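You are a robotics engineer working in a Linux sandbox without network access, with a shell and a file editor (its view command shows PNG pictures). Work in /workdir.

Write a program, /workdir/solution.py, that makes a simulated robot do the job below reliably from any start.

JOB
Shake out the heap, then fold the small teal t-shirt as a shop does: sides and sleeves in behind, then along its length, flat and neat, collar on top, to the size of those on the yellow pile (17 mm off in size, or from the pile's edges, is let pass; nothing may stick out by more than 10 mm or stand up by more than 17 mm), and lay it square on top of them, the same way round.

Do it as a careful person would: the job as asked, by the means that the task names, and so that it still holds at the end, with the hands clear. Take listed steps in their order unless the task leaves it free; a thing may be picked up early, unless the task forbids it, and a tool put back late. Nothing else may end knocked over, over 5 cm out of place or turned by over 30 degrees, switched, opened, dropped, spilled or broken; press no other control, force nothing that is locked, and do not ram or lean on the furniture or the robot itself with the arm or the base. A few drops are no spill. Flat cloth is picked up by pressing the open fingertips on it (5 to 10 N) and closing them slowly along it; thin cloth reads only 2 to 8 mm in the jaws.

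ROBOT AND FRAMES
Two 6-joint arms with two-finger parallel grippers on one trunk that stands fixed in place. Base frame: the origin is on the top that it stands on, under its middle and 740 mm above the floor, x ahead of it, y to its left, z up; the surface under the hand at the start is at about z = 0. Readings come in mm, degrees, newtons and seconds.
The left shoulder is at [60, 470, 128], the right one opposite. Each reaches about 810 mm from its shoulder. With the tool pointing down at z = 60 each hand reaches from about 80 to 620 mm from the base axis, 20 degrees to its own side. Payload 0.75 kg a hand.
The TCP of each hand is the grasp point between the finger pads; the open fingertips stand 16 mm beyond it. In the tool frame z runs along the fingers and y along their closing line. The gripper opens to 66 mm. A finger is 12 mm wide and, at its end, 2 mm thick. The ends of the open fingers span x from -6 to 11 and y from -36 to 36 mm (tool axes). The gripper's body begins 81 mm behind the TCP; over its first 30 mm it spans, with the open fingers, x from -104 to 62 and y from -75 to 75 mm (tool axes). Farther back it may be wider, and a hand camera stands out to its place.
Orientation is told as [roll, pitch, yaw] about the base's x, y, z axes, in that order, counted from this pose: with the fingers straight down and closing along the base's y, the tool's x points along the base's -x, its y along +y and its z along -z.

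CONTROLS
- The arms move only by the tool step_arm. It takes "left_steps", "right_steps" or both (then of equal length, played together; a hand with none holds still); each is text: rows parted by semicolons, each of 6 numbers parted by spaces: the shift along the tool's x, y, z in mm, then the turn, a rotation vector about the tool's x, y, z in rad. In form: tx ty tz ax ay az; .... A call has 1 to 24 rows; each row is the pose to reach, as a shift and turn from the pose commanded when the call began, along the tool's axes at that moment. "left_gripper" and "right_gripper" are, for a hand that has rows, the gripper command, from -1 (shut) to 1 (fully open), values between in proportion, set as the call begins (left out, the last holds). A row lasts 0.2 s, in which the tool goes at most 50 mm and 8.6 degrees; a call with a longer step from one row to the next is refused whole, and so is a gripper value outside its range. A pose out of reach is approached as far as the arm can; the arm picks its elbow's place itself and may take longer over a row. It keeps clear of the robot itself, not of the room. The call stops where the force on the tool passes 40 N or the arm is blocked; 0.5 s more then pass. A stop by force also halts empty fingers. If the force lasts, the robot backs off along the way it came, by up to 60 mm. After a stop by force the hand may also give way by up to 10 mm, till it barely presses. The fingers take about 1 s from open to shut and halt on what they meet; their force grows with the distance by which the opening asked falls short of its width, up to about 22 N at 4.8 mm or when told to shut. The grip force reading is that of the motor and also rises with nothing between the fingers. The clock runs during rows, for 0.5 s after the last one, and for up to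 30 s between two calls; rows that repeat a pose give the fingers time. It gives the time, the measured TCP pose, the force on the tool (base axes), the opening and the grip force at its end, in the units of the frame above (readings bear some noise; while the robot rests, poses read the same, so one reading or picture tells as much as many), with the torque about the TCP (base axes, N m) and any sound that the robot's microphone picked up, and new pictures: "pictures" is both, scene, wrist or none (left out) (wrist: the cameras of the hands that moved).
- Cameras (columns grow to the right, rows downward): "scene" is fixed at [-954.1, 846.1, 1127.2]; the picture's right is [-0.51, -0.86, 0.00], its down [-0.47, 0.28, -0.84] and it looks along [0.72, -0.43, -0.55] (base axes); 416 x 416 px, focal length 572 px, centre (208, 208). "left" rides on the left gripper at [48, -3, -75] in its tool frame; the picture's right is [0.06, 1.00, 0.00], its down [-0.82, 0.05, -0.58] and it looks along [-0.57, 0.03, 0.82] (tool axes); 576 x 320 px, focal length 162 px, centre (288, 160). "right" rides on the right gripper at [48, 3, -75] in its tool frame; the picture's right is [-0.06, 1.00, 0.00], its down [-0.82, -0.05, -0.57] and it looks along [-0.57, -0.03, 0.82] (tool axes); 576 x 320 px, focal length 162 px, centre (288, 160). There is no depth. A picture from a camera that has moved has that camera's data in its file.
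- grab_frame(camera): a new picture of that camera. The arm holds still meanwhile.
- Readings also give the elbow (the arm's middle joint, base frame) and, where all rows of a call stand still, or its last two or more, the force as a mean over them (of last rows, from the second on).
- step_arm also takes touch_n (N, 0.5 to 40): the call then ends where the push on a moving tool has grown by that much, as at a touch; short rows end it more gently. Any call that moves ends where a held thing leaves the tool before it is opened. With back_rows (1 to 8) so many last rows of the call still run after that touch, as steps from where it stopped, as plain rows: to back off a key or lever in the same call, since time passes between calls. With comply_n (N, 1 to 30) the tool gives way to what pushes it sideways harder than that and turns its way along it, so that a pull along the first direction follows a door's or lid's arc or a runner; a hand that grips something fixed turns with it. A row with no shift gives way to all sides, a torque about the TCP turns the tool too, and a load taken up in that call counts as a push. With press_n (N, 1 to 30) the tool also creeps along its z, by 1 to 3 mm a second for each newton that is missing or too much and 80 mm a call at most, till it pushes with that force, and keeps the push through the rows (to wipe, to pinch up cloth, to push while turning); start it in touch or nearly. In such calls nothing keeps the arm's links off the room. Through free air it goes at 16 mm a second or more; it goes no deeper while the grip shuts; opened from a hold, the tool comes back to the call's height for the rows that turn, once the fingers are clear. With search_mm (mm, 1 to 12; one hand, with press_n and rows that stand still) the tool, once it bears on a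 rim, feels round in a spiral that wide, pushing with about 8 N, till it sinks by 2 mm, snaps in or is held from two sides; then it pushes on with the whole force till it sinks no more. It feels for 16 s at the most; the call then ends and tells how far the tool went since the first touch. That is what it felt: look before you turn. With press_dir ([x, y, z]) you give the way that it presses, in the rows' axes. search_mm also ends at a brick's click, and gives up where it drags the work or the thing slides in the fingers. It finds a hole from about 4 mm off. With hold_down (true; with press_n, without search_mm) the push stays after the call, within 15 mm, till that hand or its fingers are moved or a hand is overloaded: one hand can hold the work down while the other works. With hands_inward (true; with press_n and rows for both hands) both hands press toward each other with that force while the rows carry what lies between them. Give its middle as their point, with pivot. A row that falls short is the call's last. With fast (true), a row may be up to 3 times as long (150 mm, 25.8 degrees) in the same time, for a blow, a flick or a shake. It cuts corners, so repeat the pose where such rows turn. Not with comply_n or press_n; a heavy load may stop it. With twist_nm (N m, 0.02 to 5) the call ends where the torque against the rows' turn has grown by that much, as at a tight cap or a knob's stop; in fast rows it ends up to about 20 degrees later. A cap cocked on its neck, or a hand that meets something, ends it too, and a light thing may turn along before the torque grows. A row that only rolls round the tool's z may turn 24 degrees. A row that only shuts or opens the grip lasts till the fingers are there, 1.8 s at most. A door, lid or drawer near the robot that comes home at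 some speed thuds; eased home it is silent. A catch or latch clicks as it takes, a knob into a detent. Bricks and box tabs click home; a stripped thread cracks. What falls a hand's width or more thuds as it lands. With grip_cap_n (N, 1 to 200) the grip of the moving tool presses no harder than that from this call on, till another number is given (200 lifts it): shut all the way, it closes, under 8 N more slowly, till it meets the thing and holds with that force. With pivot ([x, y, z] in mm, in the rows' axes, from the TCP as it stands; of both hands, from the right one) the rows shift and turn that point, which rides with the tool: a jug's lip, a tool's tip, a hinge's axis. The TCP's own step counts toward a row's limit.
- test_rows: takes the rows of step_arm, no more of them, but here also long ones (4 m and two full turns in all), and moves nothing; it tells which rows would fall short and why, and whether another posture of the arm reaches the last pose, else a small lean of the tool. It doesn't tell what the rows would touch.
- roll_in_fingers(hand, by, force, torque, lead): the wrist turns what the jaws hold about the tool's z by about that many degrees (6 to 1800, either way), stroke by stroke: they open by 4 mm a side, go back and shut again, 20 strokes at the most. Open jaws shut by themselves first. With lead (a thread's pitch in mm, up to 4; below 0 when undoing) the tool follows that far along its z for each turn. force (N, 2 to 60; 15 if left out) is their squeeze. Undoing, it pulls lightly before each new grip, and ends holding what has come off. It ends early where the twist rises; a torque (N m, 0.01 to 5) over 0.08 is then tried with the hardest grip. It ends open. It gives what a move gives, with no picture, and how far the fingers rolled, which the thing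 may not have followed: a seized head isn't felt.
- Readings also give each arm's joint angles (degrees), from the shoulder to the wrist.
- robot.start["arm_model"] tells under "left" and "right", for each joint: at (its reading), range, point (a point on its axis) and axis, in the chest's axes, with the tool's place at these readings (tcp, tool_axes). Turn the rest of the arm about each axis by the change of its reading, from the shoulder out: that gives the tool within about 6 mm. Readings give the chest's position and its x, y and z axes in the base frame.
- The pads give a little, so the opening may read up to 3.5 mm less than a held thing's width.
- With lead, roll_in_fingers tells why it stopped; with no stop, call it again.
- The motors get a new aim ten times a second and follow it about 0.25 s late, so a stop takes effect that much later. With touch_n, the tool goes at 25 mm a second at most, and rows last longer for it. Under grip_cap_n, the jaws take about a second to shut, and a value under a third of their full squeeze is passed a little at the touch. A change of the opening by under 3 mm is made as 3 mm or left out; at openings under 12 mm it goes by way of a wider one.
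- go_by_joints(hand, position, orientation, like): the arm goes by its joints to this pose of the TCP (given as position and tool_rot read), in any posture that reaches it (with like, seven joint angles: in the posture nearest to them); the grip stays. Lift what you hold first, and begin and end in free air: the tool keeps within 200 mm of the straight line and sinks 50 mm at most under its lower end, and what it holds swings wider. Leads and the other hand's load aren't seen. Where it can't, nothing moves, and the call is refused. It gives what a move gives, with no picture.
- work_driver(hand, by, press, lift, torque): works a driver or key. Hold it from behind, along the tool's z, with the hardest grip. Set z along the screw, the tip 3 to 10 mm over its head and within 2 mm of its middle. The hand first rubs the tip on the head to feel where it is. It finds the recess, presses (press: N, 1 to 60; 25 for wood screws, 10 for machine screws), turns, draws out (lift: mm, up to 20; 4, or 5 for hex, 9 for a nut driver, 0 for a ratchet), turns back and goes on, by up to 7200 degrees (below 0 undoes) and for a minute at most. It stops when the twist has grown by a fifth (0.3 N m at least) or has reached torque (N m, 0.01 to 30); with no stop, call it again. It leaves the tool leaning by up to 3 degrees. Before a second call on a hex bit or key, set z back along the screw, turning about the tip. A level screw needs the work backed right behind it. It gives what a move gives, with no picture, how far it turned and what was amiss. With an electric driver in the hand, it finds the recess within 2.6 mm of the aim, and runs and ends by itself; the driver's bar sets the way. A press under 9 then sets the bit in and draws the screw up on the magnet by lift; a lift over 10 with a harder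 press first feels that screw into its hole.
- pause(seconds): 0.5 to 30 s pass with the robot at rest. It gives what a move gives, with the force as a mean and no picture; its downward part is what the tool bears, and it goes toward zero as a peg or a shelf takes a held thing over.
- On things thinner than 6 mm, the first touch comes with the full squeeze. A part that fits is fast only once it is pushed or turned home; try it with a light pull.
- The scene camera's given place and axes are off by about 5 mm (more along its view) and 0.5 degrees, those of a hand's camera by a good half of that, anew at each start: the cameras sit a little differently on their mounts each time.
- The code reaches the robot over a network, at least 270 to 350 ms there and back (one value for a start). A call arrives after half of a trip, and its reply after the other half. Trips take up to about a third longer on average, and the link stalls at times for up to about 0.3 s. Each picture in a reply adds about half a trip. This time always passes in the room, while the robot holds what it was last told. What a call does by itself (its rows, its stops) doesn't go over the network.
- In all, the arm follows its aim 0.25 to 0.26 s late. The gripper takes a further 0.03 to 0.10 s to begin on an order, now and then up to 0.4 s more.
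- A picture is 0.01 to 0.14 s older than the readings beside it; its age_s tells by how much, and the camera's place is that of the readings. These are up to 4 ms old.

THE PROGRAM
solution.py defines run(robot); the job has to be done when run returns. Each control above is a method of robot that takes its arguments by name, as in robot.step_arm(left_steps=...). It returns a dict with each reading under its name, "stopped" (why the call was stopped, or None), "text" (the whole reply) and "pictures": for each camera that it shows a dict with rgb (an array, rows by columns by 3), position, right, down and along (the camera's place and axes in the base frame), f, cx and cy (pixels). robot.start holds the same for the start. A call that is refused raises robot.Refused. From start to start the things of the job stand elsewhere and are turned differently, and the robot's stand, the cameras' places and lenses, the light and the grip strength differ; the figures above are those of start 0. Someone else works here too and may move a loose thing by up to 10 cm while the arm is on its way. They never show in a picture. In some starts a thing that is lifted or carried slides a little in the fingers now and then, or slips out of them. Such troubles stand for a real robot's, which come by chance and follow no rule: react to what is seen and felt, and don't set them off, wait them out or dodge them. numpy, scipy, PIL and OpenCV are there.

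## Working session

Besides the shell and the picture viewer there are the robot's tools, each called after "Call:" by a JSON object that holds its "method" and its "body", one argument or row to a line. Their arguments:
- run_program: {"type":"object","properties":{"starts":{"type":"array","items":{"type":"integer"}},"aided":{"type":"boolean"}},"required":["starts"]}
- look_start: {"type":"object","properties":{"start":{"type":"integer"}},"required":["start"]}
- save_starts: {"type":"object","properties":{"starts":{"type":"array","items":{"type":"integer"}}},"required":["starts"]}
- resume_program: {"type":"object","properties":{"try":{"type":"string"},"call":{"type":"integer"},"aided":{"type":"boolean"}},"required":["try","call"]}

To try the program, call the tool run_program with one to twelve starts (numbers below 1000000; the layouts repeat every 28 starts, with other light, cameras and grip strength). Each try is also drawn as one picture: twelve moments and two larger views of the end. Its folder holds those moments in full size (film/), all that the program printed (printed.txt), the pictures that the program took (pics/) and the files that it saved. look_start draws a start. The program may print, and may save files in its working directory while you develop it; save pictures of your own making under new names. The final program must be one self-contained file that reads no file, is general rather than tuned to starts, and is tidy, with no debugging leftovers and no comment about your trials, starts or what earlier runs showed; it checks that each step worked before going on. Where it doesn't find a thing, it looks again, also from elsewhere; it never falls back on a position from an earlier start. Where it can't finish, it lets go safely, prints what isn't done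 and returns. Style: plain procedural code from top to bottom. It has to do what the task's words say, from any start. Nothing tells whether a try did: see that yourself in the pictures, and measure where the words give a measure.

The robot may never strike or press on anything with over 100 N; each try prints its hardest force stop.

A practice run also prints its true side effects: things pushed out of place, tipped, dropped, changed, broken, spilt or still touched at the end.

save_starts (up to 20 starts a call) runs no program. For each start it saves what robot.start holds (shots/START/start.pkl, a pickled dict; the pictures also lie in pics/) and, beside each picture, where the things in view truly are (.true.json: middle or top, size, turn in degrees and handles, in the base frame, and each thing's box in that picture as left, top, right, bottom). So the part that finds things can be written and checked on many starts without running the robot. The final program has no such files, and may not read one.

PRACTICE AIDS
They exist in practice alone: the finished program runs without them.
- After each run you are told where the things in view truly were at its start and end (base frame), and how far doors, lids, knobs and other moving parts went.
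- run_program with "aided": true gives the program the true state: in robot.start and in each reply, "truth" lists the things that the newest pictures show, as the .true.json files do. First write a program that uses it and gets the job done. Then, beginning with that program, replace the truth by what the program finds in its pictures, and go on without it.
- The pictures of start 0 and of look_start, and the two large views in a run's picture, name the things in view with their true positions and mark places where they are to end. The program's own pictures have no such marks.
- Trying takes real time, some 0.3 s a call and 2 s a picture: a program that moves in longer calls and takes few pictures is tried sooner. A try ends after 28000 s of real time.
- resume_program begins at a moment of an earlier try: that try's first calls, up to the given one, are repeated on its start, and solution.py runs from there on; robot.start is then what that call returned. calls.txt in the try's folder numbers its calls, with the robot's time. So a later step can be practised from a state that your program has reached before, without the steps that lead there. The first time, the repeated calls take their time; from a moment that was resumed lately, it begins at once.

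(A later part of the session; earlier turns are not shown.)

```bash
cd /workdir; cat src/c_hands.py src/d_survey.py
```

```text
# ---------------------------------------------------------------- handling cloth

PARK = {"left": [330, 400, 280, 0, 0, 0], "right": [330, -300, 280, 0, 0, 0]}
OWN_SIDE = {"left": 1, "right": -1}
HAND_BALLS = np.array([[0, 52, -95, 25], [0, -52, -95, 25], [-80, 0, -105, 28], [45, 0, -90, 22],
                       [0, 25, -45, 20], [0, -25, -45, 20]])
MAST_BALLS = np.vstack([np.linspace([0, 0, 100, 18], [-160, 0, 570, 18], 16), [[0, 0, 20, 50], [0, 0, 60, 38]]])


class Setback(Exception):
    """A step went wrong in a way that a fresh try may mend."""


def balls(hand, pose):
    """An arm as balls: x, y, z, radius."""
    tcp, axes = frame(hand, pose)
    chain = joints(hand, tcp, axes)[0]
    links = np.vstack([np.linspace(chain[2][0], chain[3][0], 8), np.linspace(chain[3][0], tcp - 100 * axes[:, 2], 4)])
    return np.vstack([np.c_[links, np.full(12, 36)], np.c_[tcp + HAND_BALLS[:, :3] @ axes.T, HAND_BALLS[:, 3]]])


def gap(a, b):
    return (np.linalg.norm(a[:, None, :3] - b[None, :, :3], axis=-1) - a[:, None, 3] - b[None, :, 3]).min()


def room_gap(arm):
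    """How far an arm stays from the mast, the table, the pile and the basket."""
    over_pile = (np.abs(local(arm[:, :2], STATE["pile"])) < PILE_SIZE / 2 + arm[:, 3:]).all(1)
    over_basket = local(arm[:, :2], STATE["basket"])[:, 1] + arm[:, 3] > -BASKET_SIZE[1] / 2 - 15
    ground = np.where(over_basket, BASKET_TOP, np.where(over_pile, PILE_TOP, 0.0))
    return min(gap(arm, MAST_BALLS) - 15, (arm[:, 2] - arm[:, 3] - ground).min())


def pinch_choices(hand, grip, scoop, slack):
    """Poses that can pinch at a grip, each with its cost and its balls, the best first.

    The finger outside the cloth's edge should be the lower one, so that it gets all layers.
    Close to its shoulder an arm is too stiff to press gently.
    """
    if np.linalg.norm(grip["point"] - SHOULDER[hand][:2]) < 235:
        return []
    swing = [heading(grip.get(key, grip["point"]) - SHOULDER[hand][:2]) for key in ("point", "end")]
    choices, spin = [], grip.get("spin", 0) + swing[0] - swing[1]
    for swivel in np.unique([0, -slack, slack, -slack / 2, slack / 2]):
        inward = np.r_[toward(heading(grip["inward"]) + swivel), 0]
        for sense in grip.get("senses", (1, -1)):
            for lean in range(-45, 46, 9):
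                for cant in grip.get("cants", scoop + np.array([0, 8, -6, 16, 24, -14])):
                    fingers = turn(inward * lean) @ turn(np.cross(inward, Z) * cant) @ -Z
                    pose = pose_for(hand, np.r_[grip["point"] - 10 * inward[:2], 0], fingers, sense * inward, 0.0, 360.0)
                    rolls = np.abs([pose[5], pose[5] - spin])
                    if rolls.max() < 155 and reachable(hand, pose) and joints(hand, *frame(hand, pose))[1] > 24:
                        arm = balls(hand, pose)
                        cost = abs(swivel) / 10 + (lean / 20) ** 2 + abs(cant - scoop) / 8 + 5 * (cant < -2) + rolls.mean() / 100
                        if room_gap(arm) > 8:
                            choices.append((cost, pose, arm))
    return sorted(choices, key=lambda choice: choice[0])


def pinch_poses(grips, scoop=6, slack=15):
    """Poses for the grips of one or two hands that keep them apart, or None."""
    choices = [pinch_choices(hand, grip, scoop, slack)[:80] for hand, grip in grips.items()]
    if len(choices) == 1:
        teams = [(choice,) for choice in choices[0]]
    else:
        teams = sorted(((a, b) for a in choices[0] for b in choices[1]), key=lambda team: team[0][0] + team[1][0])
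    for team in teams:
        if len(team) == 1 or gap(team[0][2], team[1][2]) > 20:
            return {hand: choice[1] for hand, choice in zip(grips, team)}
    return None


def holding(hand):
    return 0.6 < STATE["reply"][hand + "_opening"] < 19


def go(routes, **options):
    """A move through free air."""
    if not move(routes, **options):
        raise Setback("a hand was stopped on its way")


def carry(routes, **options):
    """A move with cloth in the hands."""
    if not (move(routes, **options) and all(holding(hand) for hand in routes)):
        raise Setback("the cloth slipped from a hand")


def nip(grips, poses, width, thickness):
    """Press the open fingers on the cloth and shut them, the outer one sweeping the edge up to the inner one.

    The soft arms stick on the table, so they are first pushed until the fingers slide.
    """
    starts, sweeps, inward = {}, {}, {hand: np.r_[grip["inward"], 0, 0, 0, 0] for hand, grip in grips.items()}
    for hand, grip in grips.items():
        closing = frame(hand, poses[hand])[1][:, 1] * width / 2
        sweeps[hand] = np.r_[closing[:2] * np.sign(closing[:2] @ grip["inward"]), min(0, 1 - abs(closing[2])), 0, 0, 0]
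        starts[hand] = np.r_[grip["point"] - sweeps[hand][:2], abs(closing[2]), poses[hand][3:]]
    near = {hand: shifted(hand, start - 5 * inward[hand], 30 * Z) for hand, start in starts.items()}
    move(near, grip=jaws(width), step=30, rest=1)
    lag = {hand: np.clip(near[hand][:3] - where(hand)[:3], -25, 25) for hand in grips}
    move({hand: start - 4 * inward[hand] + np.r_[lag[hand] + 3 * Z, 0, 0, 0] for hand, start in starts.items()}, step=16, rest=1)
    for k in range(4):
        now = {hand: where(hand) for hand in grips}
        short = {hand: (starts[hand] - now[hand]) @ inward[hand] for hand in grips}
        if k and max(short.values()) < 2.5 and max(heights[hand] - now[hand][2] for hand in grips) < 5:
            break
        heights = {hand: now[hand][2] for hand in grips}
        for hand in grips:
            grips[hand].setdefault("held", now[hand][:2] + sweeps[hand][:2])
        move({hand: STATE["pose"][hand] + inward[hand] * np.clip((1 + 0.7 * k) * short[hand], 0, 8) for hand in grips}, press_n=6, rest=2)
    if thickness > 3:
        move({hand: STATE["pose"][hand] + sweeps[hand] / 2 for hand in grips}, grip=jaws(width / 2), press_n=8, step=7, rest=1)
        sweeps = {hand: sweep / 2 for hand, sweep in sweeps.items()}
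    move({hand: STATE["pose"][hand] + sweeps[hand] for hand in grips}, grip=-1, press_n=6, step=7, rest=3)


def pinch(options, width=38, scoop=6, slack=15, thickness=1):
    """Pinch the cloth at the first set of grips that the hands can get at; a hand that misses tries farther in.

    A grip is the point where the fingers are to meet and the way from the cloth's edge inward.
    """
    for grips in options:
        poses = pinch_poses(grips, scoop, slack)
        if poses:
            break
    else:
        raise Setback("the hands cannot get at the cloth")
    idle = {hand: PARK[hand] for hand in HANDS if hand not in grips and not holding(hand)}
    go({hand: shifted(hand, pose, Z * 130) for hand, pose in poses.items()} | idle, grip=jaws(width))
    nip(grips, poses, width, thickness)
    missed = {hand: grip for hand, grip in grips.items() if not holding(hand)}
    if missed:
        say("MISSED", *missed)
        for grip in missed.values():
            grip["point"] = grip.pop("held") + 14 * grip["inward"]
        go({hand: shifted(hand, where(hand), 25 * Z) for hand in missed})
        nip(missed, poses, width + 12, thickness)
    if not all(holding(hand) for hand in grips):
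        raise Setback("the fingers caught no cloth")
    return grips


def settle(goals):
    """Make up for the lag of the soft joints, so that the hands come to rest where they should."""
    for _ in range(2):
        errors = {hand: goal[:3] - where(hand)[:3] for hand, goal in goals.items()}
        if np.abs(list(errors.values())).max() > 3:
            carry({hand: STATE["pose"][hand] + np.r_[np.clip(0.8 * error, -10, 10), 0, 0, 0] for hand, error in errors.items()}, rest=1)


def let_go(ways):
    """Open the fingers a little, comb the held edge down by drawing each hand its way, and lift the hands."""
    stay(ways, grip=jaws(22), rest=1)
    go({hand: shifted(hand, STATE["pose"][hand], np.r_[way, 9]) for hand, way in ways.items()}, step=14)
    go({hand: shifted(hand, STATE["pose"][hand], Z * 125) for hand in ways})


def pair_poses(station, width, spreads, back):
    """Poses of two hands side by side that lean apart and back, and how clear they keep."""
    facing, poses = toward(station[3]), {}
    for (hand, side), spread in zip(OWN_SIDE.items(), spreads):
        outward = side * toward(station[3] + 90)
        fingers = np.r_[-np.tan(np.radians(spread)) * outward - np.tan(np.radians(back)) * facing, -1]
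        poses[hand] = eased(hand, np.r_[station[:2] + outward * width / 2, station[2]], side * facing, fingers,
                            side * 20 - station[3], 360.0)
        if poses[hand] is None:
            return None, -1.0
    arms = [balls(hand, pose) for hand, pose in poses.items()]
    bend = min(joints(hand, *frame(hand, pose))[1] for hand, pose in poses.items())
    return poses, min(gap(*arms), gap(np.vstack(arms), MAST_BALLS) - 10, max(2 * (bend - 12), 1))


def pair(stations, width):
    """Routes for two hands side by side; a station is x, y, z of their middle and the way they face."""
    best, routes = 0.0, None
    for left, right, back in sorted(np.ndindex(9, 4, 4), key=lambda leans: np.linalg.norm(np.multiply(leans, [1, 1, 2]))):
        poses, least = [], np.inf
        for station in np.array(stations, float):
            found, clearance = pair_poses(station, width, (8 * left, 8 * right), 12 * back)
            poses, least = poses + [found], min(least, clearance)
            if least <= best:
                break
        if least > best:
            best, routes = least, {hand: [pose[hand] for pose in poses] for hand in HANDS}
        if best > 20:
            break
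    if routes is None:
        raise Unfinished("the hands cannot carry the shirt there together")
    return routes


def pair_freely(stations, width):
    """Routes for two hands side by side that lean no more than each station needs."""
    routes = [pair([station], width) for station in stations]
    return {hand: [route[hand][0] for route in routes] for hand in HANDS}


def shake(routes):
    """Jerk the hands up and down between two poses each, and end at the first."""
    carry({hand: route[0] for hand, route in routes.items()})
    carry({hand: [low, low, high, high] * 3 for hand, (high, low) in routes.items()}, fast=True, step=100, swivel=22, rest=2)


def pair_grips(points, inward):
    """Grips for two hands side by side, the left at the first point."""
    ahead = np.sign(toward(heading(points[0] - points[1]) - 90) @ inward)
    return {hand: {"point": point, "inward": inward, "senses": [OWN_SIDE[hand] * ahead]} for hand, point in zip(HANDS, points)}


def held_at():
    """The middle between the hands, how far apart they are and the way they face."""
    left, right = (where(hand)[:2] for hand in HANDS)
    return (left + right) / 2, np.linalg.norm(left - right), wrap(heading(left - right) - 90)


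def put_down():
    """Lower whatever the hands still hold to the free part of the table, let go and draw back."""
    held = [hand for hand in HANDS if holding(hand)]
    for hand in HANDS:
        if hand not in held:
            move({hand: STATE["pose"][hand]}, grip=jaws(30))
            move({hand: [shifted(hand, STATE["pose"][hand], Z * max(0, 160 - STATE["pose"][hand][2])), PARK[hand]]})
    if len(held) == 2:
        move(pair([(330, 110, max(where("left")[2], 200), 0), (400, 110, 35, 0)], held_at()[1]))
    elif held:
        hand, height = held[0], max(where(held[0])[2], 200)
        move({hand: [easy_pose(hand, [330, 100, z], roll_near=STATE["pose"][hand][5] / 3) for z in (height, 50)]})
    if held:
        stay(held, grip=jaws(30), rest=1)
        move({hand: shifted(hand, STATE["pose"][hand], Z * 150) for hand in held})

# ---------------------------------------------------------------- looking at the table

HALF_SHIRT = np.array([[14, 0], [9, 38], [0, 52], [16, 78], [39, 131], [76, 212], [102, 243], [185, 198], [189, 158],
                       [437, 158], [437, 0]], float)
SHIRT_LENGTH, HALF_WIDTH = HALF_SHIRT[-2]
CELL = 2.0
TABLE = grid((-40, -420), (680, 460), CELL)
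CALIBRATION_POSES = {
    "left": [[230, 280, 354, 0, 0, 0], [333, 178, 334, 10, 0, 50], [252, 76, 285, 15, 0, 0],
             [404, 76, 245, 20, 0, 90], [334, 146, 315, 20, 0, 150], [284, -68, 187, 35, 0, 60]],
    "right": [[300, -250, 354, 0, 0, 0], [332, -198, 334, 10, 0, -50], [298, -302, 284, -10, 0, 0],
              [380, -330, 244, 0, 0, -90], [334, -247, 315, 20, 0, -150], [400, -400, 234, 0, 0, -60]]}
OPEN_FINGERS = np.array([[0, 126], [90, 132], [226, 109], [243, 117], [243, 142], [196, 262], [168, 304], [392, 304],
                         [368, 275], [331, 146], [335, 120], [345, 117], [478, 155], [576, 156], [576, 320], [0, 320]])


def look_from(routes, **options):
    go(routes, rest=2, pictures="wrist", **options)
    return [view_of(hand, STATE["reply"]) for hand in routes]


def learn_the_room():
    """Find the pile and the basket, and calibrate both arms on the edges of the pile's board and of the table."""
    views = []
    for shift in ([0, 0, 0], [-30, 20, 25], [30, 10, -15]):
        for poses in zip(*CALIBRATION_POSES.values()):
            views += look_from({hand: pose + np.r_[shift, 0, 0, 0] for hand, pose in zip(HANDS, poses)}, grip=1)
        left, right = ([view for view in views if view["hand"] == hand] for hand in HANDS)
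        pile = rough_pile(right)
        if pile is not None and calibrate(views, pile):
            STATE["pile"], STATE["basket"] = rough_pile(right), find_basket(left)
            return go({"left": easy_pose("left", [330, 230, 320], Y), "right": PARK["right"]})
    raise Unfinished("the yellow pile and its board were not found")


def shirt_pixels(view):
    """Masks of the shirt with its print, of the pile, and of the robot."""
    warm = view["yellow"] | view["orange"]
    count, labels = cv2.connectedComponents(warm.astype(np.uint8))
    yellow_share = np.bincount(labels.ravel(), view["yellow"].ravel(), count) / np.bincount(labels.ravel())
    pile = warm & (yellow_share[labels] > 0.4) & (np.bincount(labels.ravel())[labels] > 150)
    shirt = cv2.morphologyEx((view["teal"] | warm & ~pile).astype(np.uint8), cv2.MORPH_CLOSE, np.ones((3, 3))) > 0
    fingers = cv2.fillPoly(np.zeros(shirt.shape, np.uint8), [OPEN_FINGERS], 1)[:, ::OWN_SIDE[view["hand"]]] > 0
    return shirt, pile, fingers | grown(view["dark"], 7)


def largest(mask):
    count, labels = cv2.connectedComponents(cv2.morphologyEx(mask.astype(np.uint8), cv2.MORPH_OPEN, np.ones((3, 3))))
    sizes = np.bincount(labels.ravel(), minlength=2)[1:]
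    return labels == 1 + sizes.argmax()


def from_above(views, height=4.0):
    """The views joined into maps of the table; the nearest and steepest view counts most.

    The footprint is where all views see the shirt, which also holds for a tall heap.
    """
    points = raised(TABLE, height)
    weights, sums, footprint = 1e-12, 0.0, True
    for view in views:
        shirt, pile, robot = shirt_pixels(view)
        pixels, ray = project(view, points), points - view["eye"]
        visible = sample(robot, pixels, 1.0) < 0.01
        weight = visible * (300 * ray[..., 2] ** 2 / np.linalg.norm(ray, axis=-1) ** 3) ** 6
        here = np.stack([sample(mask, pixels) for mask in (shirt, pile, shirt & (view["orange"] | view["yellow"]))])
        weights, sums = weights + weight, sums + weight * here
        footprint = footprint & (~visible | (here[0] + here[1] > 0.1))
    shirt, pile, emblem = sums / weights > 0.5
    return {"shirt": largest(shirt), "footprint": largest(shirt & footprint), "pile": largest(pile), "print": emblem}


def area(mask):
    return mask.sum() * CELL ** 2


def survey(stations=(150, 320, 490), height=4.0):
    """Look over the free part of the table with both hands."""
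    views = []
    for x in sorted(stations, reverse=bool(STATE["pose"]["left"][0] > np.mean(stations))):
        views += look_from({"left": easy_pose("left", [x, 220, 300], Y), "right": easy_pose("right", [x, -40, 300], Y)}, grip=1)
    sight = from_above(views, height)
    if area(sight["shirt"]) < 5000:
        raise Unfinished("the teal shirt was not found")
    return sight


def end_of(shirt, direction):
    """The outermost bit of cloth in a direction, and the way it points."""
    points = TABLE[shirt]
    tip = points[np.argmax(points @ direction)]
    tip = points[np.linalg.norm(points - tip, axis=1) < 10].mean(0)
    outward = unit(tip - points[np.linalg.norm(points - tip, axis=1) < 45].mean(0))
    return tip + 3 * outward, outward


def rim(mask, place, axis, side, stations):
    """How far a mask reaches along one of a place's axes, to one side, at some stations on the other."""
    points = local(TABLE[mask], place)
    return side * np.array([np.max(side * points[np.abs(points[:, 1 - axis] - station) < 1.5, axis], initial=-999) + 0.5
                            for station in stations])


def fitted_line(stations, values):
    """Slope, offset and unevenness of the line through most of some values."""
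    first, second = np.triu_indices(len(stations), len(stations) // 3)
    slope = np.median((values[second] - values[first]) / (stations[second] - stations[first]))
    offset = np.median(values - slope * stations)
    return slope, offset, np.percentile(np.abs(values - slope * stations - offset), 90)


def outline():
    """Points all round the flat shirt in its own frame, whose x runs from the collar to the hem."""
    half = np.vstack([np.linspace(a, b, int(np.linalg.norm(b - a) / 6), endpoint=False) for a, b in zip(HALF_SHIRT, HALF_SHIRT[1:])])
    return np.vstack([half, half * [1, -1]])


def depth_in(mask):
    """A function that tells how far points lie inside a mask."""
    inside, outside = (cv2.distanceTransform(part.astype(np.uint8), cv2.DIST_L2, 5) for part in (mask, ~mask))
    depth = CELL * (inside - outside - mask + 0.5)
    return lambda points: map_coordinates(depth, (points - TABLE[0, 0]).T / CELL, order=1, cval=-99.0)


def fitted_outline(depth, points, place):
    """The place near a rough one where points lie best on a mask's edge, and how far each is off."""
    fit = least_squares(lambda place: depth(placed(points, place)), place, loss="cauchy", f_scale=3.0)
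    return fit.x, np.abs(fit.fun)


def top_edge(y):
    """Points on the edge that runs from sleeve to sleeve over the collar."""
    return np.stack([np.interp(np.abs(y), HALF_SHIRT[:7, 1], HALF_SHIRT[:7, 0]), y], -1)


def find_shoulders(shirt):
    """The shirt's place as its collar tells it; None unless that lies flat and free, with both shoulders or a sleeve."""
    contours = cv2.findContours(shirt.astype(np.uint8), cv2.RETR_EXTERNAL, cv2.CHAIN_APPROX_NONE)[0]
    edge = TABLE[tuple(max(contours, key=len)[:, 0, ::-1].T)]
    depth, best, found = depth_in(shirt), 2.8, None
    for right, left in ((-140, 140), (-85, 215), (-215, 85)):
        points, places = top_edge(np.arange(right, left + 1, 5.0)), []
        chord = points[-1] - points[0]
        for k, start in enumerate(edge):
            onward = np.roll(edge, -k, 0)[::-1] - start
            angle = heading(onward[np.argmax(np.linalg.norm(onward, axis=1) > np.linalg.norm(chord))]) - heading(chord)
            places.append(np.r_[placed(-points[0], np.r_[start, angle]), wrap(angle)])
        place, errors = fitted_outline(depth, points, min(places, key=lambda place: np.mean(depth(placed(points, place)) ** 2)))
        say("shoulders", place, np.sqrt(np.mean(errors ** 2)))
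        if np.sqrt(np.mean(errors ** 2)) < best:
            best, found = np.sqrt(np.mean(errors ** 2)), place
    return found


def find_hem(shirt):
    """The shirt's place as its lower part tells it; None unless that lies flat and free."""
    patch, best, place = grid((-252, -252), (253, 253), 3 * CELL), 0.93, None
    for angle in range(0, 360, 4):
        inside, margin, around = (drawn(placed(box(length, 2 * HALF_WIDTH + extra) - [75, 0], np.array([0, 0, angle])), patch)
                                  for length, extra in ((134, -16), (166, 16), (210, 60)))
        around *= (1 - margin) * (patch @ toward(angle) > -150)
        score = cv2.filter2D(shirt[::3, ::3].astype(np.float32), -1, inside / inside.sum() - around / around.sum(),
                             borderType=cv2.BORDER_CONSTANT)
        if score.max() > best:
            best, place = score.max(), np.r_[TABLE[::3, ::3].reshape(-1, 2)[score.argmax()], angle]
    if place is None:
        return None
    across, along = np.arange(-110.0, 111, 5), np.arange(-150.0, -44, 5)
    slope, offset, uneven = fitted_line(across, rim(shirt, place, 0, 1, across))
    left, right = (rim(shirt, place, 1, side, along) for side in (1, -1))
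    say("hem", place, best, uneven, np.percentile(np.abs(left - right - 2 * HALF_WIDTH), 80))
    if uneven > 10 or np.percentile(np.abs(left - right - 2 * HALF_WIDTH), 80) > 26:
        return None
    place = np.r_[placed([offset, np.median(left + right) / 2], place), place[2] - np.degrees(slope)]
    return np.r_[placed([-SHIRT_LENGTH, 0], place), place[2]]


def grip_on(mask, place, point, outward, depth):
    """A grip on the cloth's edge near a point of a place's frame; outward is an angle in that frame."""
    spot = np.r_[placed(point, place), place[2] + outward]
    return {"point": placed([np.median(rim(mask, spot, 0, 1, [-4, 0, 4])) - depth, 0], spot), "inward": -toward(spot[2])}


def fitted_box(mask, place):
    """Place, length and width of a nearly rectangular thing, from a rough place of it."""
    for _ in range(3):
        points = local(TABLE[mask], place)
        low, high = np.percentile(points, [15, 85], axis=0)
        along = np.arange(low[0], high[0], 4.0)
        slopes = [fitted_line(along, rim(mask, place, 1, side, along))[0] for side in (1, -1)]
        place = np.r_[placed((low + high) / 2, place), place[2] + np.degrees(np.mean(slopes))]
    half = (high - low) / 2
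    ends = np.array([[side * np.percentile(side * rim(mask, place, axis, side, np.linspace(-1, 1, 31) * half[1 - axis]), 70)
                      for axis in (0, 1)] for side in (-1, 1)])
    return np.r_[placed(ends.mean(0), place), place[2]], ends[1] - ends[0]


def look_at_pile(height):
    """Maps from the right hand above the pile, true at some height."""
    views = []
    for x, y in ((-75, 25), (25, -10)):
        views += look_from({"right": easy_pose("right", np.r_[STATE["pile"][:2] + [x, y], 275], Y)}, grip=1)
    return from_above(views, height)
```

```bash
cd /workdir; cat src/e_spread.py src/f_fold.py src/z_dev.py
```

```text
# ---------------------------------------------------------------- shaking out

TRAIL_FROM, TRAIL_TO = np.array([425.0, -10.0, 500.0]), np.array([170.0, 260.0, 170.0])
TRAIL_WAY = unit((TRAIL_FROM - TRAIL_TO)[:2])


def pinch_end(hand, shirt, directions):
    """Pinch the first of the cloth's ends that the hand can get at."""
    ends = (end_of(shirt, direction) for direction in directions)
    pinch(({hand: {"point": tip - 28 * outward, "inward": -outward}} for tip, outward in ends), width=48, slack=40)


def hang_and_trail():
    """Shake the shirt from the left hand and trail it on the table, so that its lowest end lies apart.

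    Returns the cloth's footprint and how far that end is from the hand along the cloth.
    """
    carry({"left": shifted("left", STATE["pose"]["left"], Z * 150)})
    shake({"left": [easy_pose("left", [380, 80, z], period=360.0) for z in (550, 470)]})
    carry({"left": easy_pose("left", TRAIL_FROM, period=360.0)}, rest=2)
    carry({"left": [easy_pose("left", point, period=360.0) for point in np.linspace(TRAIL_FROM, TRAIL_TO, 4)[1:]]}, step=35)
    views = look_from({"right": easy_pose("right", [260, -40, 260], Y)}, grip=1)
    views += look_from({"right": easy_pose("right", [420, -10, 260], Y)})
    shirt = from_above(views)["footprint"]
    if area(shirt) < 3000:
        raise Setback("the trailing shirt was not seen")
    held = where("left")
    return shirt, np.linalg.norm(end_of(shirt, TRAIL_WAY)[0] - held[:2]) + 0.55 * held[2]


def open_out(shirt):
    """Find two far ends of the crumpled shirt, shake it between them and lay it down."""
    points = TABLE[shirt]
    directions = sorted((toward(angle) for angle in range(0, 360, 20)),
                        key=lambda d: points.mean(0) @ d - (points @ d).max())
    pinch_end("left", shirt, directions)
    lengths = [0.0]
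    while True:
        shirt, length = hang_and_trail()
        say("length", length)
        lengths.append(length)
        if length > 470 or min(lengths[-2:]) > 435 or len(lengths) > 5:
            break
        carry({"left": shifted("left", STATE["pose"]["left"], [-20, 20, -125])})
        let_go({"left": np.zeros(2)})
        pinch_end("left", shirt, [TRAIL_WAY])
    pinch_end("right", shirt, [TRAIL_WAY])
    width = min(length - 65, 400)
    shake(pair([(300, 80, 470, 0), (300, 80, 390, 0)], width))
    carry(pair([(210, 80, 370, 0)], width), rest=2)
    carry(pair([(330, 80, 260, 0), (450, 80, 140, 0), (560, 80, 30, 0)], width), step=35)
    let_go(dict.fromkeys(HANDS, np.zeros(2)))


def folding_place():
    """Where the shirt is to lie: clear of the pile and, if the basket allows, with its cuff clear of the board."""
    place = np.array([145.0, 140.0, -20.0])
    while True:
        right_cuff, left_cuff = placed([[152, -238], [152, 238]], place)
        on_pile = (np.abs(local(placed(outline(), place), STATE["pile"])) < PILE_SIZE / 2 + 16).all(1).any()
        on_board = (np.abs(local(right_cuff, STATE["pile"])) < BOARD_SIZE / 2 + 2).all()
        if not on_pile and not (on_board and local(left_cuff, STATE["basket"])[1] < -BASKET_SIZE[1] / 2 - 55):
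            return place
        place[1] += 3


def shows_print(sight, place):
    """Whether the print is seen on the shirt's chest."""
    return area(sight["print"] & (drawn(placed(box(220, 200) + [140, 0], place), TABLE) > 0)) > 300


def edge_grips(shirt, place, facing, spots, outward, slack):
    """Pairs of grips for hands that face some way, at those spots and their mirror images where the edge lies about right."""
    depth, left = depth_in(shirt), np.sign(toward(facing) @ toward(place[2]))
    options = []
    for spot in spots:
        points = np.array([grip_on(shirt, place, spot * [1, side], outward, 22)["point"] for side in (left, -left)])
        grips = pair_grips(points, -toward(place[2] + outward))
        astray = np.abs(local(points - 22 * grips["left"]["inward"], place)[:, 0] - spot[0]).max()
        if abs(wrap(facing)) < 105 and astray < slack and depth(points).min() > 13 and pinch_poses(grips):
            options.append(grips)
    return options


def shoulder_hold(shirt, place):
    return edge_grips(shirt, place, place[2], top_edge(np.array([175, 160, 145, 130, 110])), 180, 36)


def hem_hold(shirt, place, facing):
    return edge_grips(shirt, place, facing, np.array([[SHIRT_LENGTH, y] for y in (135, 120, 105)]), 0, 25)


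def lay_by_shoulders(options, place):
    """Shake the shirt by its shoulders and lay it at the folding place, the collar toward the robot."""
    pinch(options)
    middle, width, facing = held_at()
    goal, held = folding_place(), local(middle, place)[0]
    hang = SHIRT_LENGTH - held + 18
    carry(pair([(*(middle + 0.3 * ([330, 80] - middle)), 130, facing), (330, 90, 330, (facing + goal[2]) / 2),
                (350, 90, hang + 110, goal[2])], width))
    shake(pair([(350, 90, hang + 110, goal[2]), (350, 90, hang + 50, goal[2])], width))
    way = [(*placed([held - 7 + x, 0], goal), z, goal[2]) for x, z in
           ((hang + 18, hang + 15), (hang - 75, hang - 35), (0.5 * hang, 0.57 * hang), (0.22 * hang, 0.29 * hang), (25, 35), (0, 14))]
    carry(pair(way[:1], width), rest=4)
    carry(pair(way[1:], width), step=35)
    let_go(dict.fromkeys(HANDS, -22 * toward(goal[2])))


def change_hands(width):
    """Put the hem down pointing to the right, and take each corner with the other hand."""
    carry(pair([(300, 130, 440, -45), (300, 130, 300, -80), (300, 130, 170, -80), (300, 70, 90, -80), (300, 10, 22, -80)], width))
    middle, _, facing = held_at()
    let_go(dict.fromkeys(HANDS, 8 * toward(facing)))
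    go(pair([(300, 60, 200, -60), (300, 60, 260, 0)], 340))
    shirt = survey((220, 400))["shirt"]
    go(pair([(300, 30, 200, 60)], 340))
    pinch(hem_hold(shirt, np.r_[middle - (SHIRT_LENGTH - 20) * toward(facing), facing], facing + 180), width=44)
    carry(pair([(300, 60, 200, 90), (300, 80, 400, 45)], held_at()[1]))


def lay_by_hem(options, swap):
    """Shake the shirt by its hem and lay it out, the collar toward the robot. A swap of the hands turns it over."""
    pinch(options)
    middle, width, facing = held_at()
    carry(pair([(*(middle + [300, 80]) / 2, 200, facing), (300, 80, 400, facing / 2)], width))
    if swap:
        carry(pair([(300, 100, 480, 0)], width))
        change_hands(width)
        width = held_at()[1]
    shake(pair([(300, 80, 510, 0), (300, 80, 450, 0)], width))
    goal = folding_place() + [10, -10, 8]
    way = [(*placed([x, 0], goal), z, goal[2]) for x, z in ((-30, 460), (-30, 430), (120, 290), (280, 140), (385, 42), (420, 20))]
    carry(pair(way[:1], width), rest=4)
    carry(pair(way[1:], width), step=35)
    let_go(dict.fromkeys(HANDS, 18 * toward(goal[2])))


def lies_ready(sight, place, leeway):
    """The shirt's exact place if it lies flat and face down where it can be folded, else None.

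    The sleeves and the hem's corners end up inside, so they may be less exact.
    """
    points = outline()
    place, errors = fitted_outline(depth_in(sight["shirt"]), points, place)
    allowed = leeway * np.where((np.abs(points[:, 1]) < 130) | (points[:, 0] > 230), 14, 32)
    allowed[np.linalg.norm(np.abs(points) - HALF_SHIRT[-2], axis=1) < 45] = 24 * leeway
    astray = place - folding_place()
    say("ready?", place, "astray", astray, "err", (errors - allowed).max(), "at", points[np.argmax(errors - allowed)], "print", area(sight["print"]))
    if (errors > allowed).any() or shows_print(sight, place):
        return None
    return place if np.linalg.norm(astray[:2]) < 40 and abs(wrap(astray[2])) < 8 else None


def find_shirt(shirt):
    """The shirt's place as told by its collar and by its hem, each None unless it lies free."""
    collar, hem = find_shoulders(shirt), find_hem(shirt)
    if collar is None and hem is not None and np.abs(rim(shirt, hem, 0, -1, [-50, 50])).max() < 30:
        collar = hem
    return collar, hem


def lay_better(sight, collar, hem):
    """Take the best hold that the shirt offers and lay it anew. Tells whether it offered one."""
    face_up = any(shows_print(sight, place) for place in (collar, hem) if place is not None)
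    by_shoulders = [] if collar is None else shoulder_hold(sight["shirt"], collar)
    by_hem, turning = ([] if hem is None else hem_hold(sight["shirt"], hem, hem[2] + way) for way in (0, 180))
    if face_up and (turning or by_hem):
        lay_by_hem(turning or by_hem, not turning)
    elif by_shoulders:
        lay_by_shoulders(by_shoulders, collar)
    elif by_hem or turning:
        lay_by_hem(by_hem or turning, False)
    return bool(by_shoulders or by_hem or turning)


def spread():
    """Work on the shirt until it lies ready to be folded. Returns its mask and its place."""
    lays, leeway = 0, 1.0
    for _ in range(20):
        sight = survey()
        collar, hem = find_shirt(sight["shirt"])
        place = None if collar is None else lies_ready(sight, collar, leeway)
        if place is not None:
            return sight["shirt"], place
        if collar is not None and hem is not None and not shows_print(sight, collar):
            leeway = min(leeway + 0.15, 1.6)
        try:
            if lays < 6 and lay_better(sight, collar, hem):
                lays += 1
            else:
                lays = 0
                open_out(sight["footprint"])
        except Setback as setback:
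            say("SETBACK", setback)
            lays += 2
            put_down()
    raise Unfinished("the shirt would not lie flat")

# ---------------------------------------------------------------- folding

FOLDED_SIZE = np.array([224.0, 186.0])


def arc(start, end, height, rise=0.4):
    """Points of the flattened half circle on which an edge of the cloth is turned over."""
    angles = np.linspace(0, np.pi, 7)[1:, None]
    flat = start + (end - start) * (1 - np.cos(angles)) / 2
    return np.c_[flat, 14 + (height - 14) * angles / np.pi + rise * np.linalg.norm(end - start) * np.sin(angles)]


def mirrored(point, line):
    return placed(local(point, line) * [1, -1], line)


def turning(grip, line, height):
    """A grip with the line that it is to be mirrored at, and the spin of the fingers that this takes."""
    spin = wrap(2 * (line[2] - heading(grip["inward"])) + 180)
    return grip | {"line": line, "end": mirrored(grip["point"], line), "spin": spin, "height": height}


def beside(place, y):
    return np.r_[placed([0, y], place), place[2]]


def sleeve_grips(shirt, place, crease):
    side = np.sign(crease)
    spots = [([x, side * y], 62) for x, y in ((143, 220), (125, 230))] + [(top_edge(side * y), 155) for y in (215, 200, 185)]
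    return [turning(grip_on(shirt, place, spot, side * outward, 22), beside(place, crease), 30) for spot, outward in spots]


def hem_grips(shirt, place, crease):
    side = np.sign(crease)
    end = rim(shirt, place, 0, 1, side * np.arange(80, 105, 5)).mean()
    widths = side * rim(shirt, place, 1, side, end - np.arange(20, 70, 5))
    inset = 24 + 5 * np.argmax(widths > widths.max() - 10)
    return [turning(grip_on(shirt, place, [end - x, crease], side * 90, 20), beside(place, crease), 20) for x in (inset, inset + 15)]


def turn_over(options):
    """Pinch an edge of the cloth and turn it over. The fingers end pointing back along it and comb it flat."""
    grips = pinch(options, slack=10)
    routes, ways = {}, {}
    for hand, grip in grips.items():
        route, ways[hand] = [where(hand)], toward(heading(grip["inward"]) + grip["spin"])
        axes, trailing = frame(hand, route[0])[1], unit(np.r_[-0.58 * ways[hand], -1])
        for k, tip in enumerate(arc(route[0][:2], mirrored(grip["held"], grip["line"]), grip["height"]), 1):
            spun = turn(Z * grip["spin"] * k / 6) @ axes
            route.append(easy_pose(hand, tip, spun[:, 1], unit(axes[:, 2] * (6 - k) + trailing * k), route[-1][5], 360.0))
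        routes[hand] = route[1:]
    carry(routes, step=25, rest=1)
    settle({hand: route[-1] for hand, route in routes.items()})
    let_go({hand: 25 * way for hand, way in ways.items()})


def crease_of(shirt, place, side):
    """How far a long edge lies from the shirt's middle, from the shoulder to the hem."""
    values = rim(shirt, place, 1, side, np.arange(50, 420, 10.0))
    say("crease", values[::4].astype(int))
    return values


def middle_line(shirt, place):
    """The shirt's place with its axis from the middle of the collar to the middle of the lower body."""
    collar = fitted_outline(depth_in(shirt), top_edge(np.arange(-110, 111, 4.0)), place)[0][:2]
    stations = np.arange(300, 385, 5.0)
    waist = placed([stations.mean(), np.mean([rim(shirt, place, 1, side, stations) for side in (1, -1)])], place)
    return np.r_[collar, heading(waist - collar)]


def fold_right(shirt, place):
    crease = -FOLDED_SIZE[1] / 2 - 6
    turn_over({"left": sleeve, "right": hem} for sleeve in sleeve_grips(shirt, place, crease) for hem in hem_grips(shirt, place, crease))
    return survey((190, 450))["shirt"]


def fold_left(shirt, place):
    crease = FOLDED_SIZE[1] / 2 + np.clip(np.median(crease_of(shirt, place, -1)) + FOLDED_SIZE[1] / 2, -8, 8)
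    say("aim", crease)
    for grips, extra in ((hem_grips, 4), (sleeve_grips, -2))[::V["order"]]:
        turn_over({"left": grip} for grip in grips(shirt, place, crease + extra))
        shirt = survey((190, 450))["shirt"]
        crease_of(shirt, place, 1)
    crease_of(shirt, place, -1)
    return shirt


def end_grips(mask, place, size, end, depth, insets, **extra):
    """Pairs of grips near the corners of one end of a strip."""
    near_end = end * (size[0] / 2 - np.arange(30, 75, 5))
    left, right = (np.median(rim(mask, place, 1, side, near_end)) for side in (1, -1))
    outward, options = 90 - 90 * end, []
    for inset in insets:
        points = np.array([grip_on(mask, place, [0, y], outward, depth)["point"] for y in (left - inset, right + inset)])
        options.append({hand: grip | extra for hand, grip in pair_grips(points, -toward(place[2] + outward)).items()})
    return options


def fold_length(strip, place):
    """Roll the shoulders over to the hem, which brings the front up. Returns the packet's mask."""
    place, size = fitted_box(strip, place)
    say("strip", place, size)
    grips = pinch(end_grips(strip, place, size, -1, V["top_depth"], (20, 15)), width=V["top_width"])
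    middle, width, facing = held_at()
    line = np.r_[placed([V["line"], 0], place), place[2] + 90]
    end = mirrored(np.mean([grip["held"] for grip in grips.values()], axis=0), line)
    say("top held", local(middle, place), width, facing - place[2], "end", local(end, place))
    routes = pair(np.c_[arc(middle, end, V["hem_end"], V["rise"]), np.linspace(facing, 2 * place[2] - facing, 6)], width)
    carry({hand: route[:3] for hand, route in routes.items()}, step=30, pictures="scene")
    carry({hand: route[3:] for hand, route in routes.items()}, step=30, rest=1)
    settle({hand: route[-1] for hand, route in routes.items()})
    let_go(dict.fromkeys(HANDS, 25 * toward(place[2])))
    return survey((350, 500), 14)["shirt"]


def stack(packet, place):
    """Take the packet by its fold and draw it onto the pile from the collar end.

    Its far end trails on the table all the way, since the sides would swing open if it hung free.
    """
    go({"left": PARK["left"]})
    pile, pile_size = fitted_box(look_at_pile(PILE_TOP - 8)["pile"], STATE["pile"])
    STATE["pile"] = pile
    place, size = fitted_box(packet, place)
    say("piled", pile, pile_size, "packet", place, size)
    pinch(end_grips(packet, place, size, -1, V["depth"], (24, 18), cants=V["cants"]), width=V["width"], scoop=V["cants"][0], thickness=1)
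    middle, width, facing = held_at()
    held = local(middle, place)
    say("held", held, width)
    high = V["high"]
    way = [(*placed(held + [x, 0], place), z, facing) for x, z in ((8, 60), (30, high))]
    way += [(*placed([x, y + held[1]], pile), z, pile[2]) for x, y, z in
            ((160, 170, high), (132, 0, high), (60, 0, high + 10), (-10, 0, high), (-60, 0, PILE_TOP + 45), (V["stop"], 0, PILE_TOP + V["end"]))]
    routes = pair_freely(way, width)
    carry({hand: route[:2] for hand, route in routes.items()}, step=25, pictures="both")
    carry({hand: route[2:4] for hand, route in routes.items()}, step=25, pictures="both")
    carry({hand: route[4:6] for hand, route in routes.items()}, step=20, pictures="both")
    carry({hand: route[6:] for hand, route in routes.items()}, step=20, rest=1)
    settle({hand: route[-1] for hand, route in routes.items()})
    let_go(dict.fromkeys(HANDS, -V["comb"] * toward(pile[2])))
    go({"left": [easy_pose("left", [250, 50, 250], roll_near=STATE["pose"]["left"][5]), PARK["left"]]})
    say("laid", *fitted_box(look_at_pile(PILE_TOP + 18)["shirt"], pile))


def pat(hand, spots, closing, height):
    """Press the cloth down with the open fingers at some spots."""
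    for spot in spots:
        pose = easy_pose(hand, np.r_[spot, height + 55], closing)
        go({hand: pose}, grip=jaws(36))
        go({hand: shifted(hand, pose, -40 * Z)}, step=20)
        stay([hand], press_n=7, rest=5)
        go({hand: pose})

# ================================================================ DEV ONLY
import pickle, time, os, traceback
LOG = []
T0 = time.time()

def say(*a):
    with open("trace.txt", "a") as f:
        print(*[np.round(x, 1).tolist() if isinstance(x, (np.ndarray, float, np.floating)) else x for x in a], file=f)

def teal_truth(r=None):
    for e in ([r] if r else LOG[::-1]):
        for t in e.get("truth") or []:
            if "teal" in t["name"]:
                return t

class Spy:
    def __init__(self, robot):
        self.robot, self.start, self.Refused = robot, robot.start, robot.Refused
        LOG.append(dict(robot.start))
    def __getattr__(self, name):
        def call(**kw):
            r = getattr(self.robot, name)(**kw)
            import inspect
            tag = ">".join(f.function for f in inspect.stack()[1:8][::-1] if f.function not in ("move", "stay", "run", "<module>", "main", "go", "carry", "_run_code", "look_from"))
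            LOG.append(dict(r, call=name, args=kw, tag=tag, offsets=dict(STATE["offsets"]), mount=dict(STATE["mount"])))
            txt = []
            if "left_position" in r:
                old, STATE["reply"] = STATE["reply"], r
                for h in HANDS:
                    if h + "_steps" in kw:
                        txt.append(f"{h[0]}:{np.round(where(h)).astype(int).tolist()} F{np.round(r[h+'_contact_force']).astype(int).tolist()} o{r[h+'_opening']} g{r[h+'_gripper_force']:.0f}")
                STATE["reply"] = old
            if "pile" in STATE and "left_position" in r:
                old, STATE["reply"] = STATE["reply"], r
                B = [balls(h, where(h)) for h in HANDS]
                STATE["reply"] = old
                if min(gap(*B), room_gap(B[0]), room_gap(B[1])) < 10: txt.append(f"!!gaps {gap(*B):.0f} {room_gap(B[0]):.0f} {room_gap(B[1]):.0f}")
            say(f"[{len(LOG)-1}] {tag} t={r.get('t', 0):.1f} real={time.time()-T0:.0f}", *txt, "STOP " + r["stopped"] if r.get("stopped") else "",
                *[f"{k}: {r[k]}" for k in r if "out of reach" in k or "sound" in k])
            t = teal_truth(r) if r.get("pictures") else None
            if t:
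                say("      T", [[int(v) for v in c] for c in t["own_corners"]], "neck", t["neck"], "top", t["top_z"], "open", t["lies_open"])
            if (r.get("t", 0) > STATE.get("cap", 9999) or time.time() - T0 > STATE.get("realcap", 99999)) and r.get("pictures"):
                raise KeyError("cap")
            return r
        return call

main = run
def run(robot):
    try:
        main(Spy(robot))
    except KeyError as e:
        say("CAP" if "cap" in str(e) else traceback.format_exc())
    except Exception:
        say(traceback.format_exc())
        print("EXC", traceback.format_exc()[-300:])
    pickle.dump(LOG, open("log.pkl", "wb"))

def restore0(robot, run, call):
    """Take over calibration and bookkeeping in a resumed try."""
    begin(robot)
    old = pickle.load(open(f"/workdir/runs/{run}/log.pkl", "rb"))
    STATE["offsets"], STATE["mount"] = old[-1]["offsets"], old[-1]["mount"]
    for line in open(f"/workdir/runs/{run}/trace.txt"):
        if line.startswith("pile [") and "basket" in line:
            STATE["pile"], STATE["basket"] = (np.array(eval(part)) for part in line[5:].split(" basket "))
    for hand in HANDS:
        resync(hand)
        tcp, axes = STATE["command"][hand]
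        STATE["command"][hand] = tcp + 5 * Z, axes
if "restore" not in globals(): restore = restore0
```

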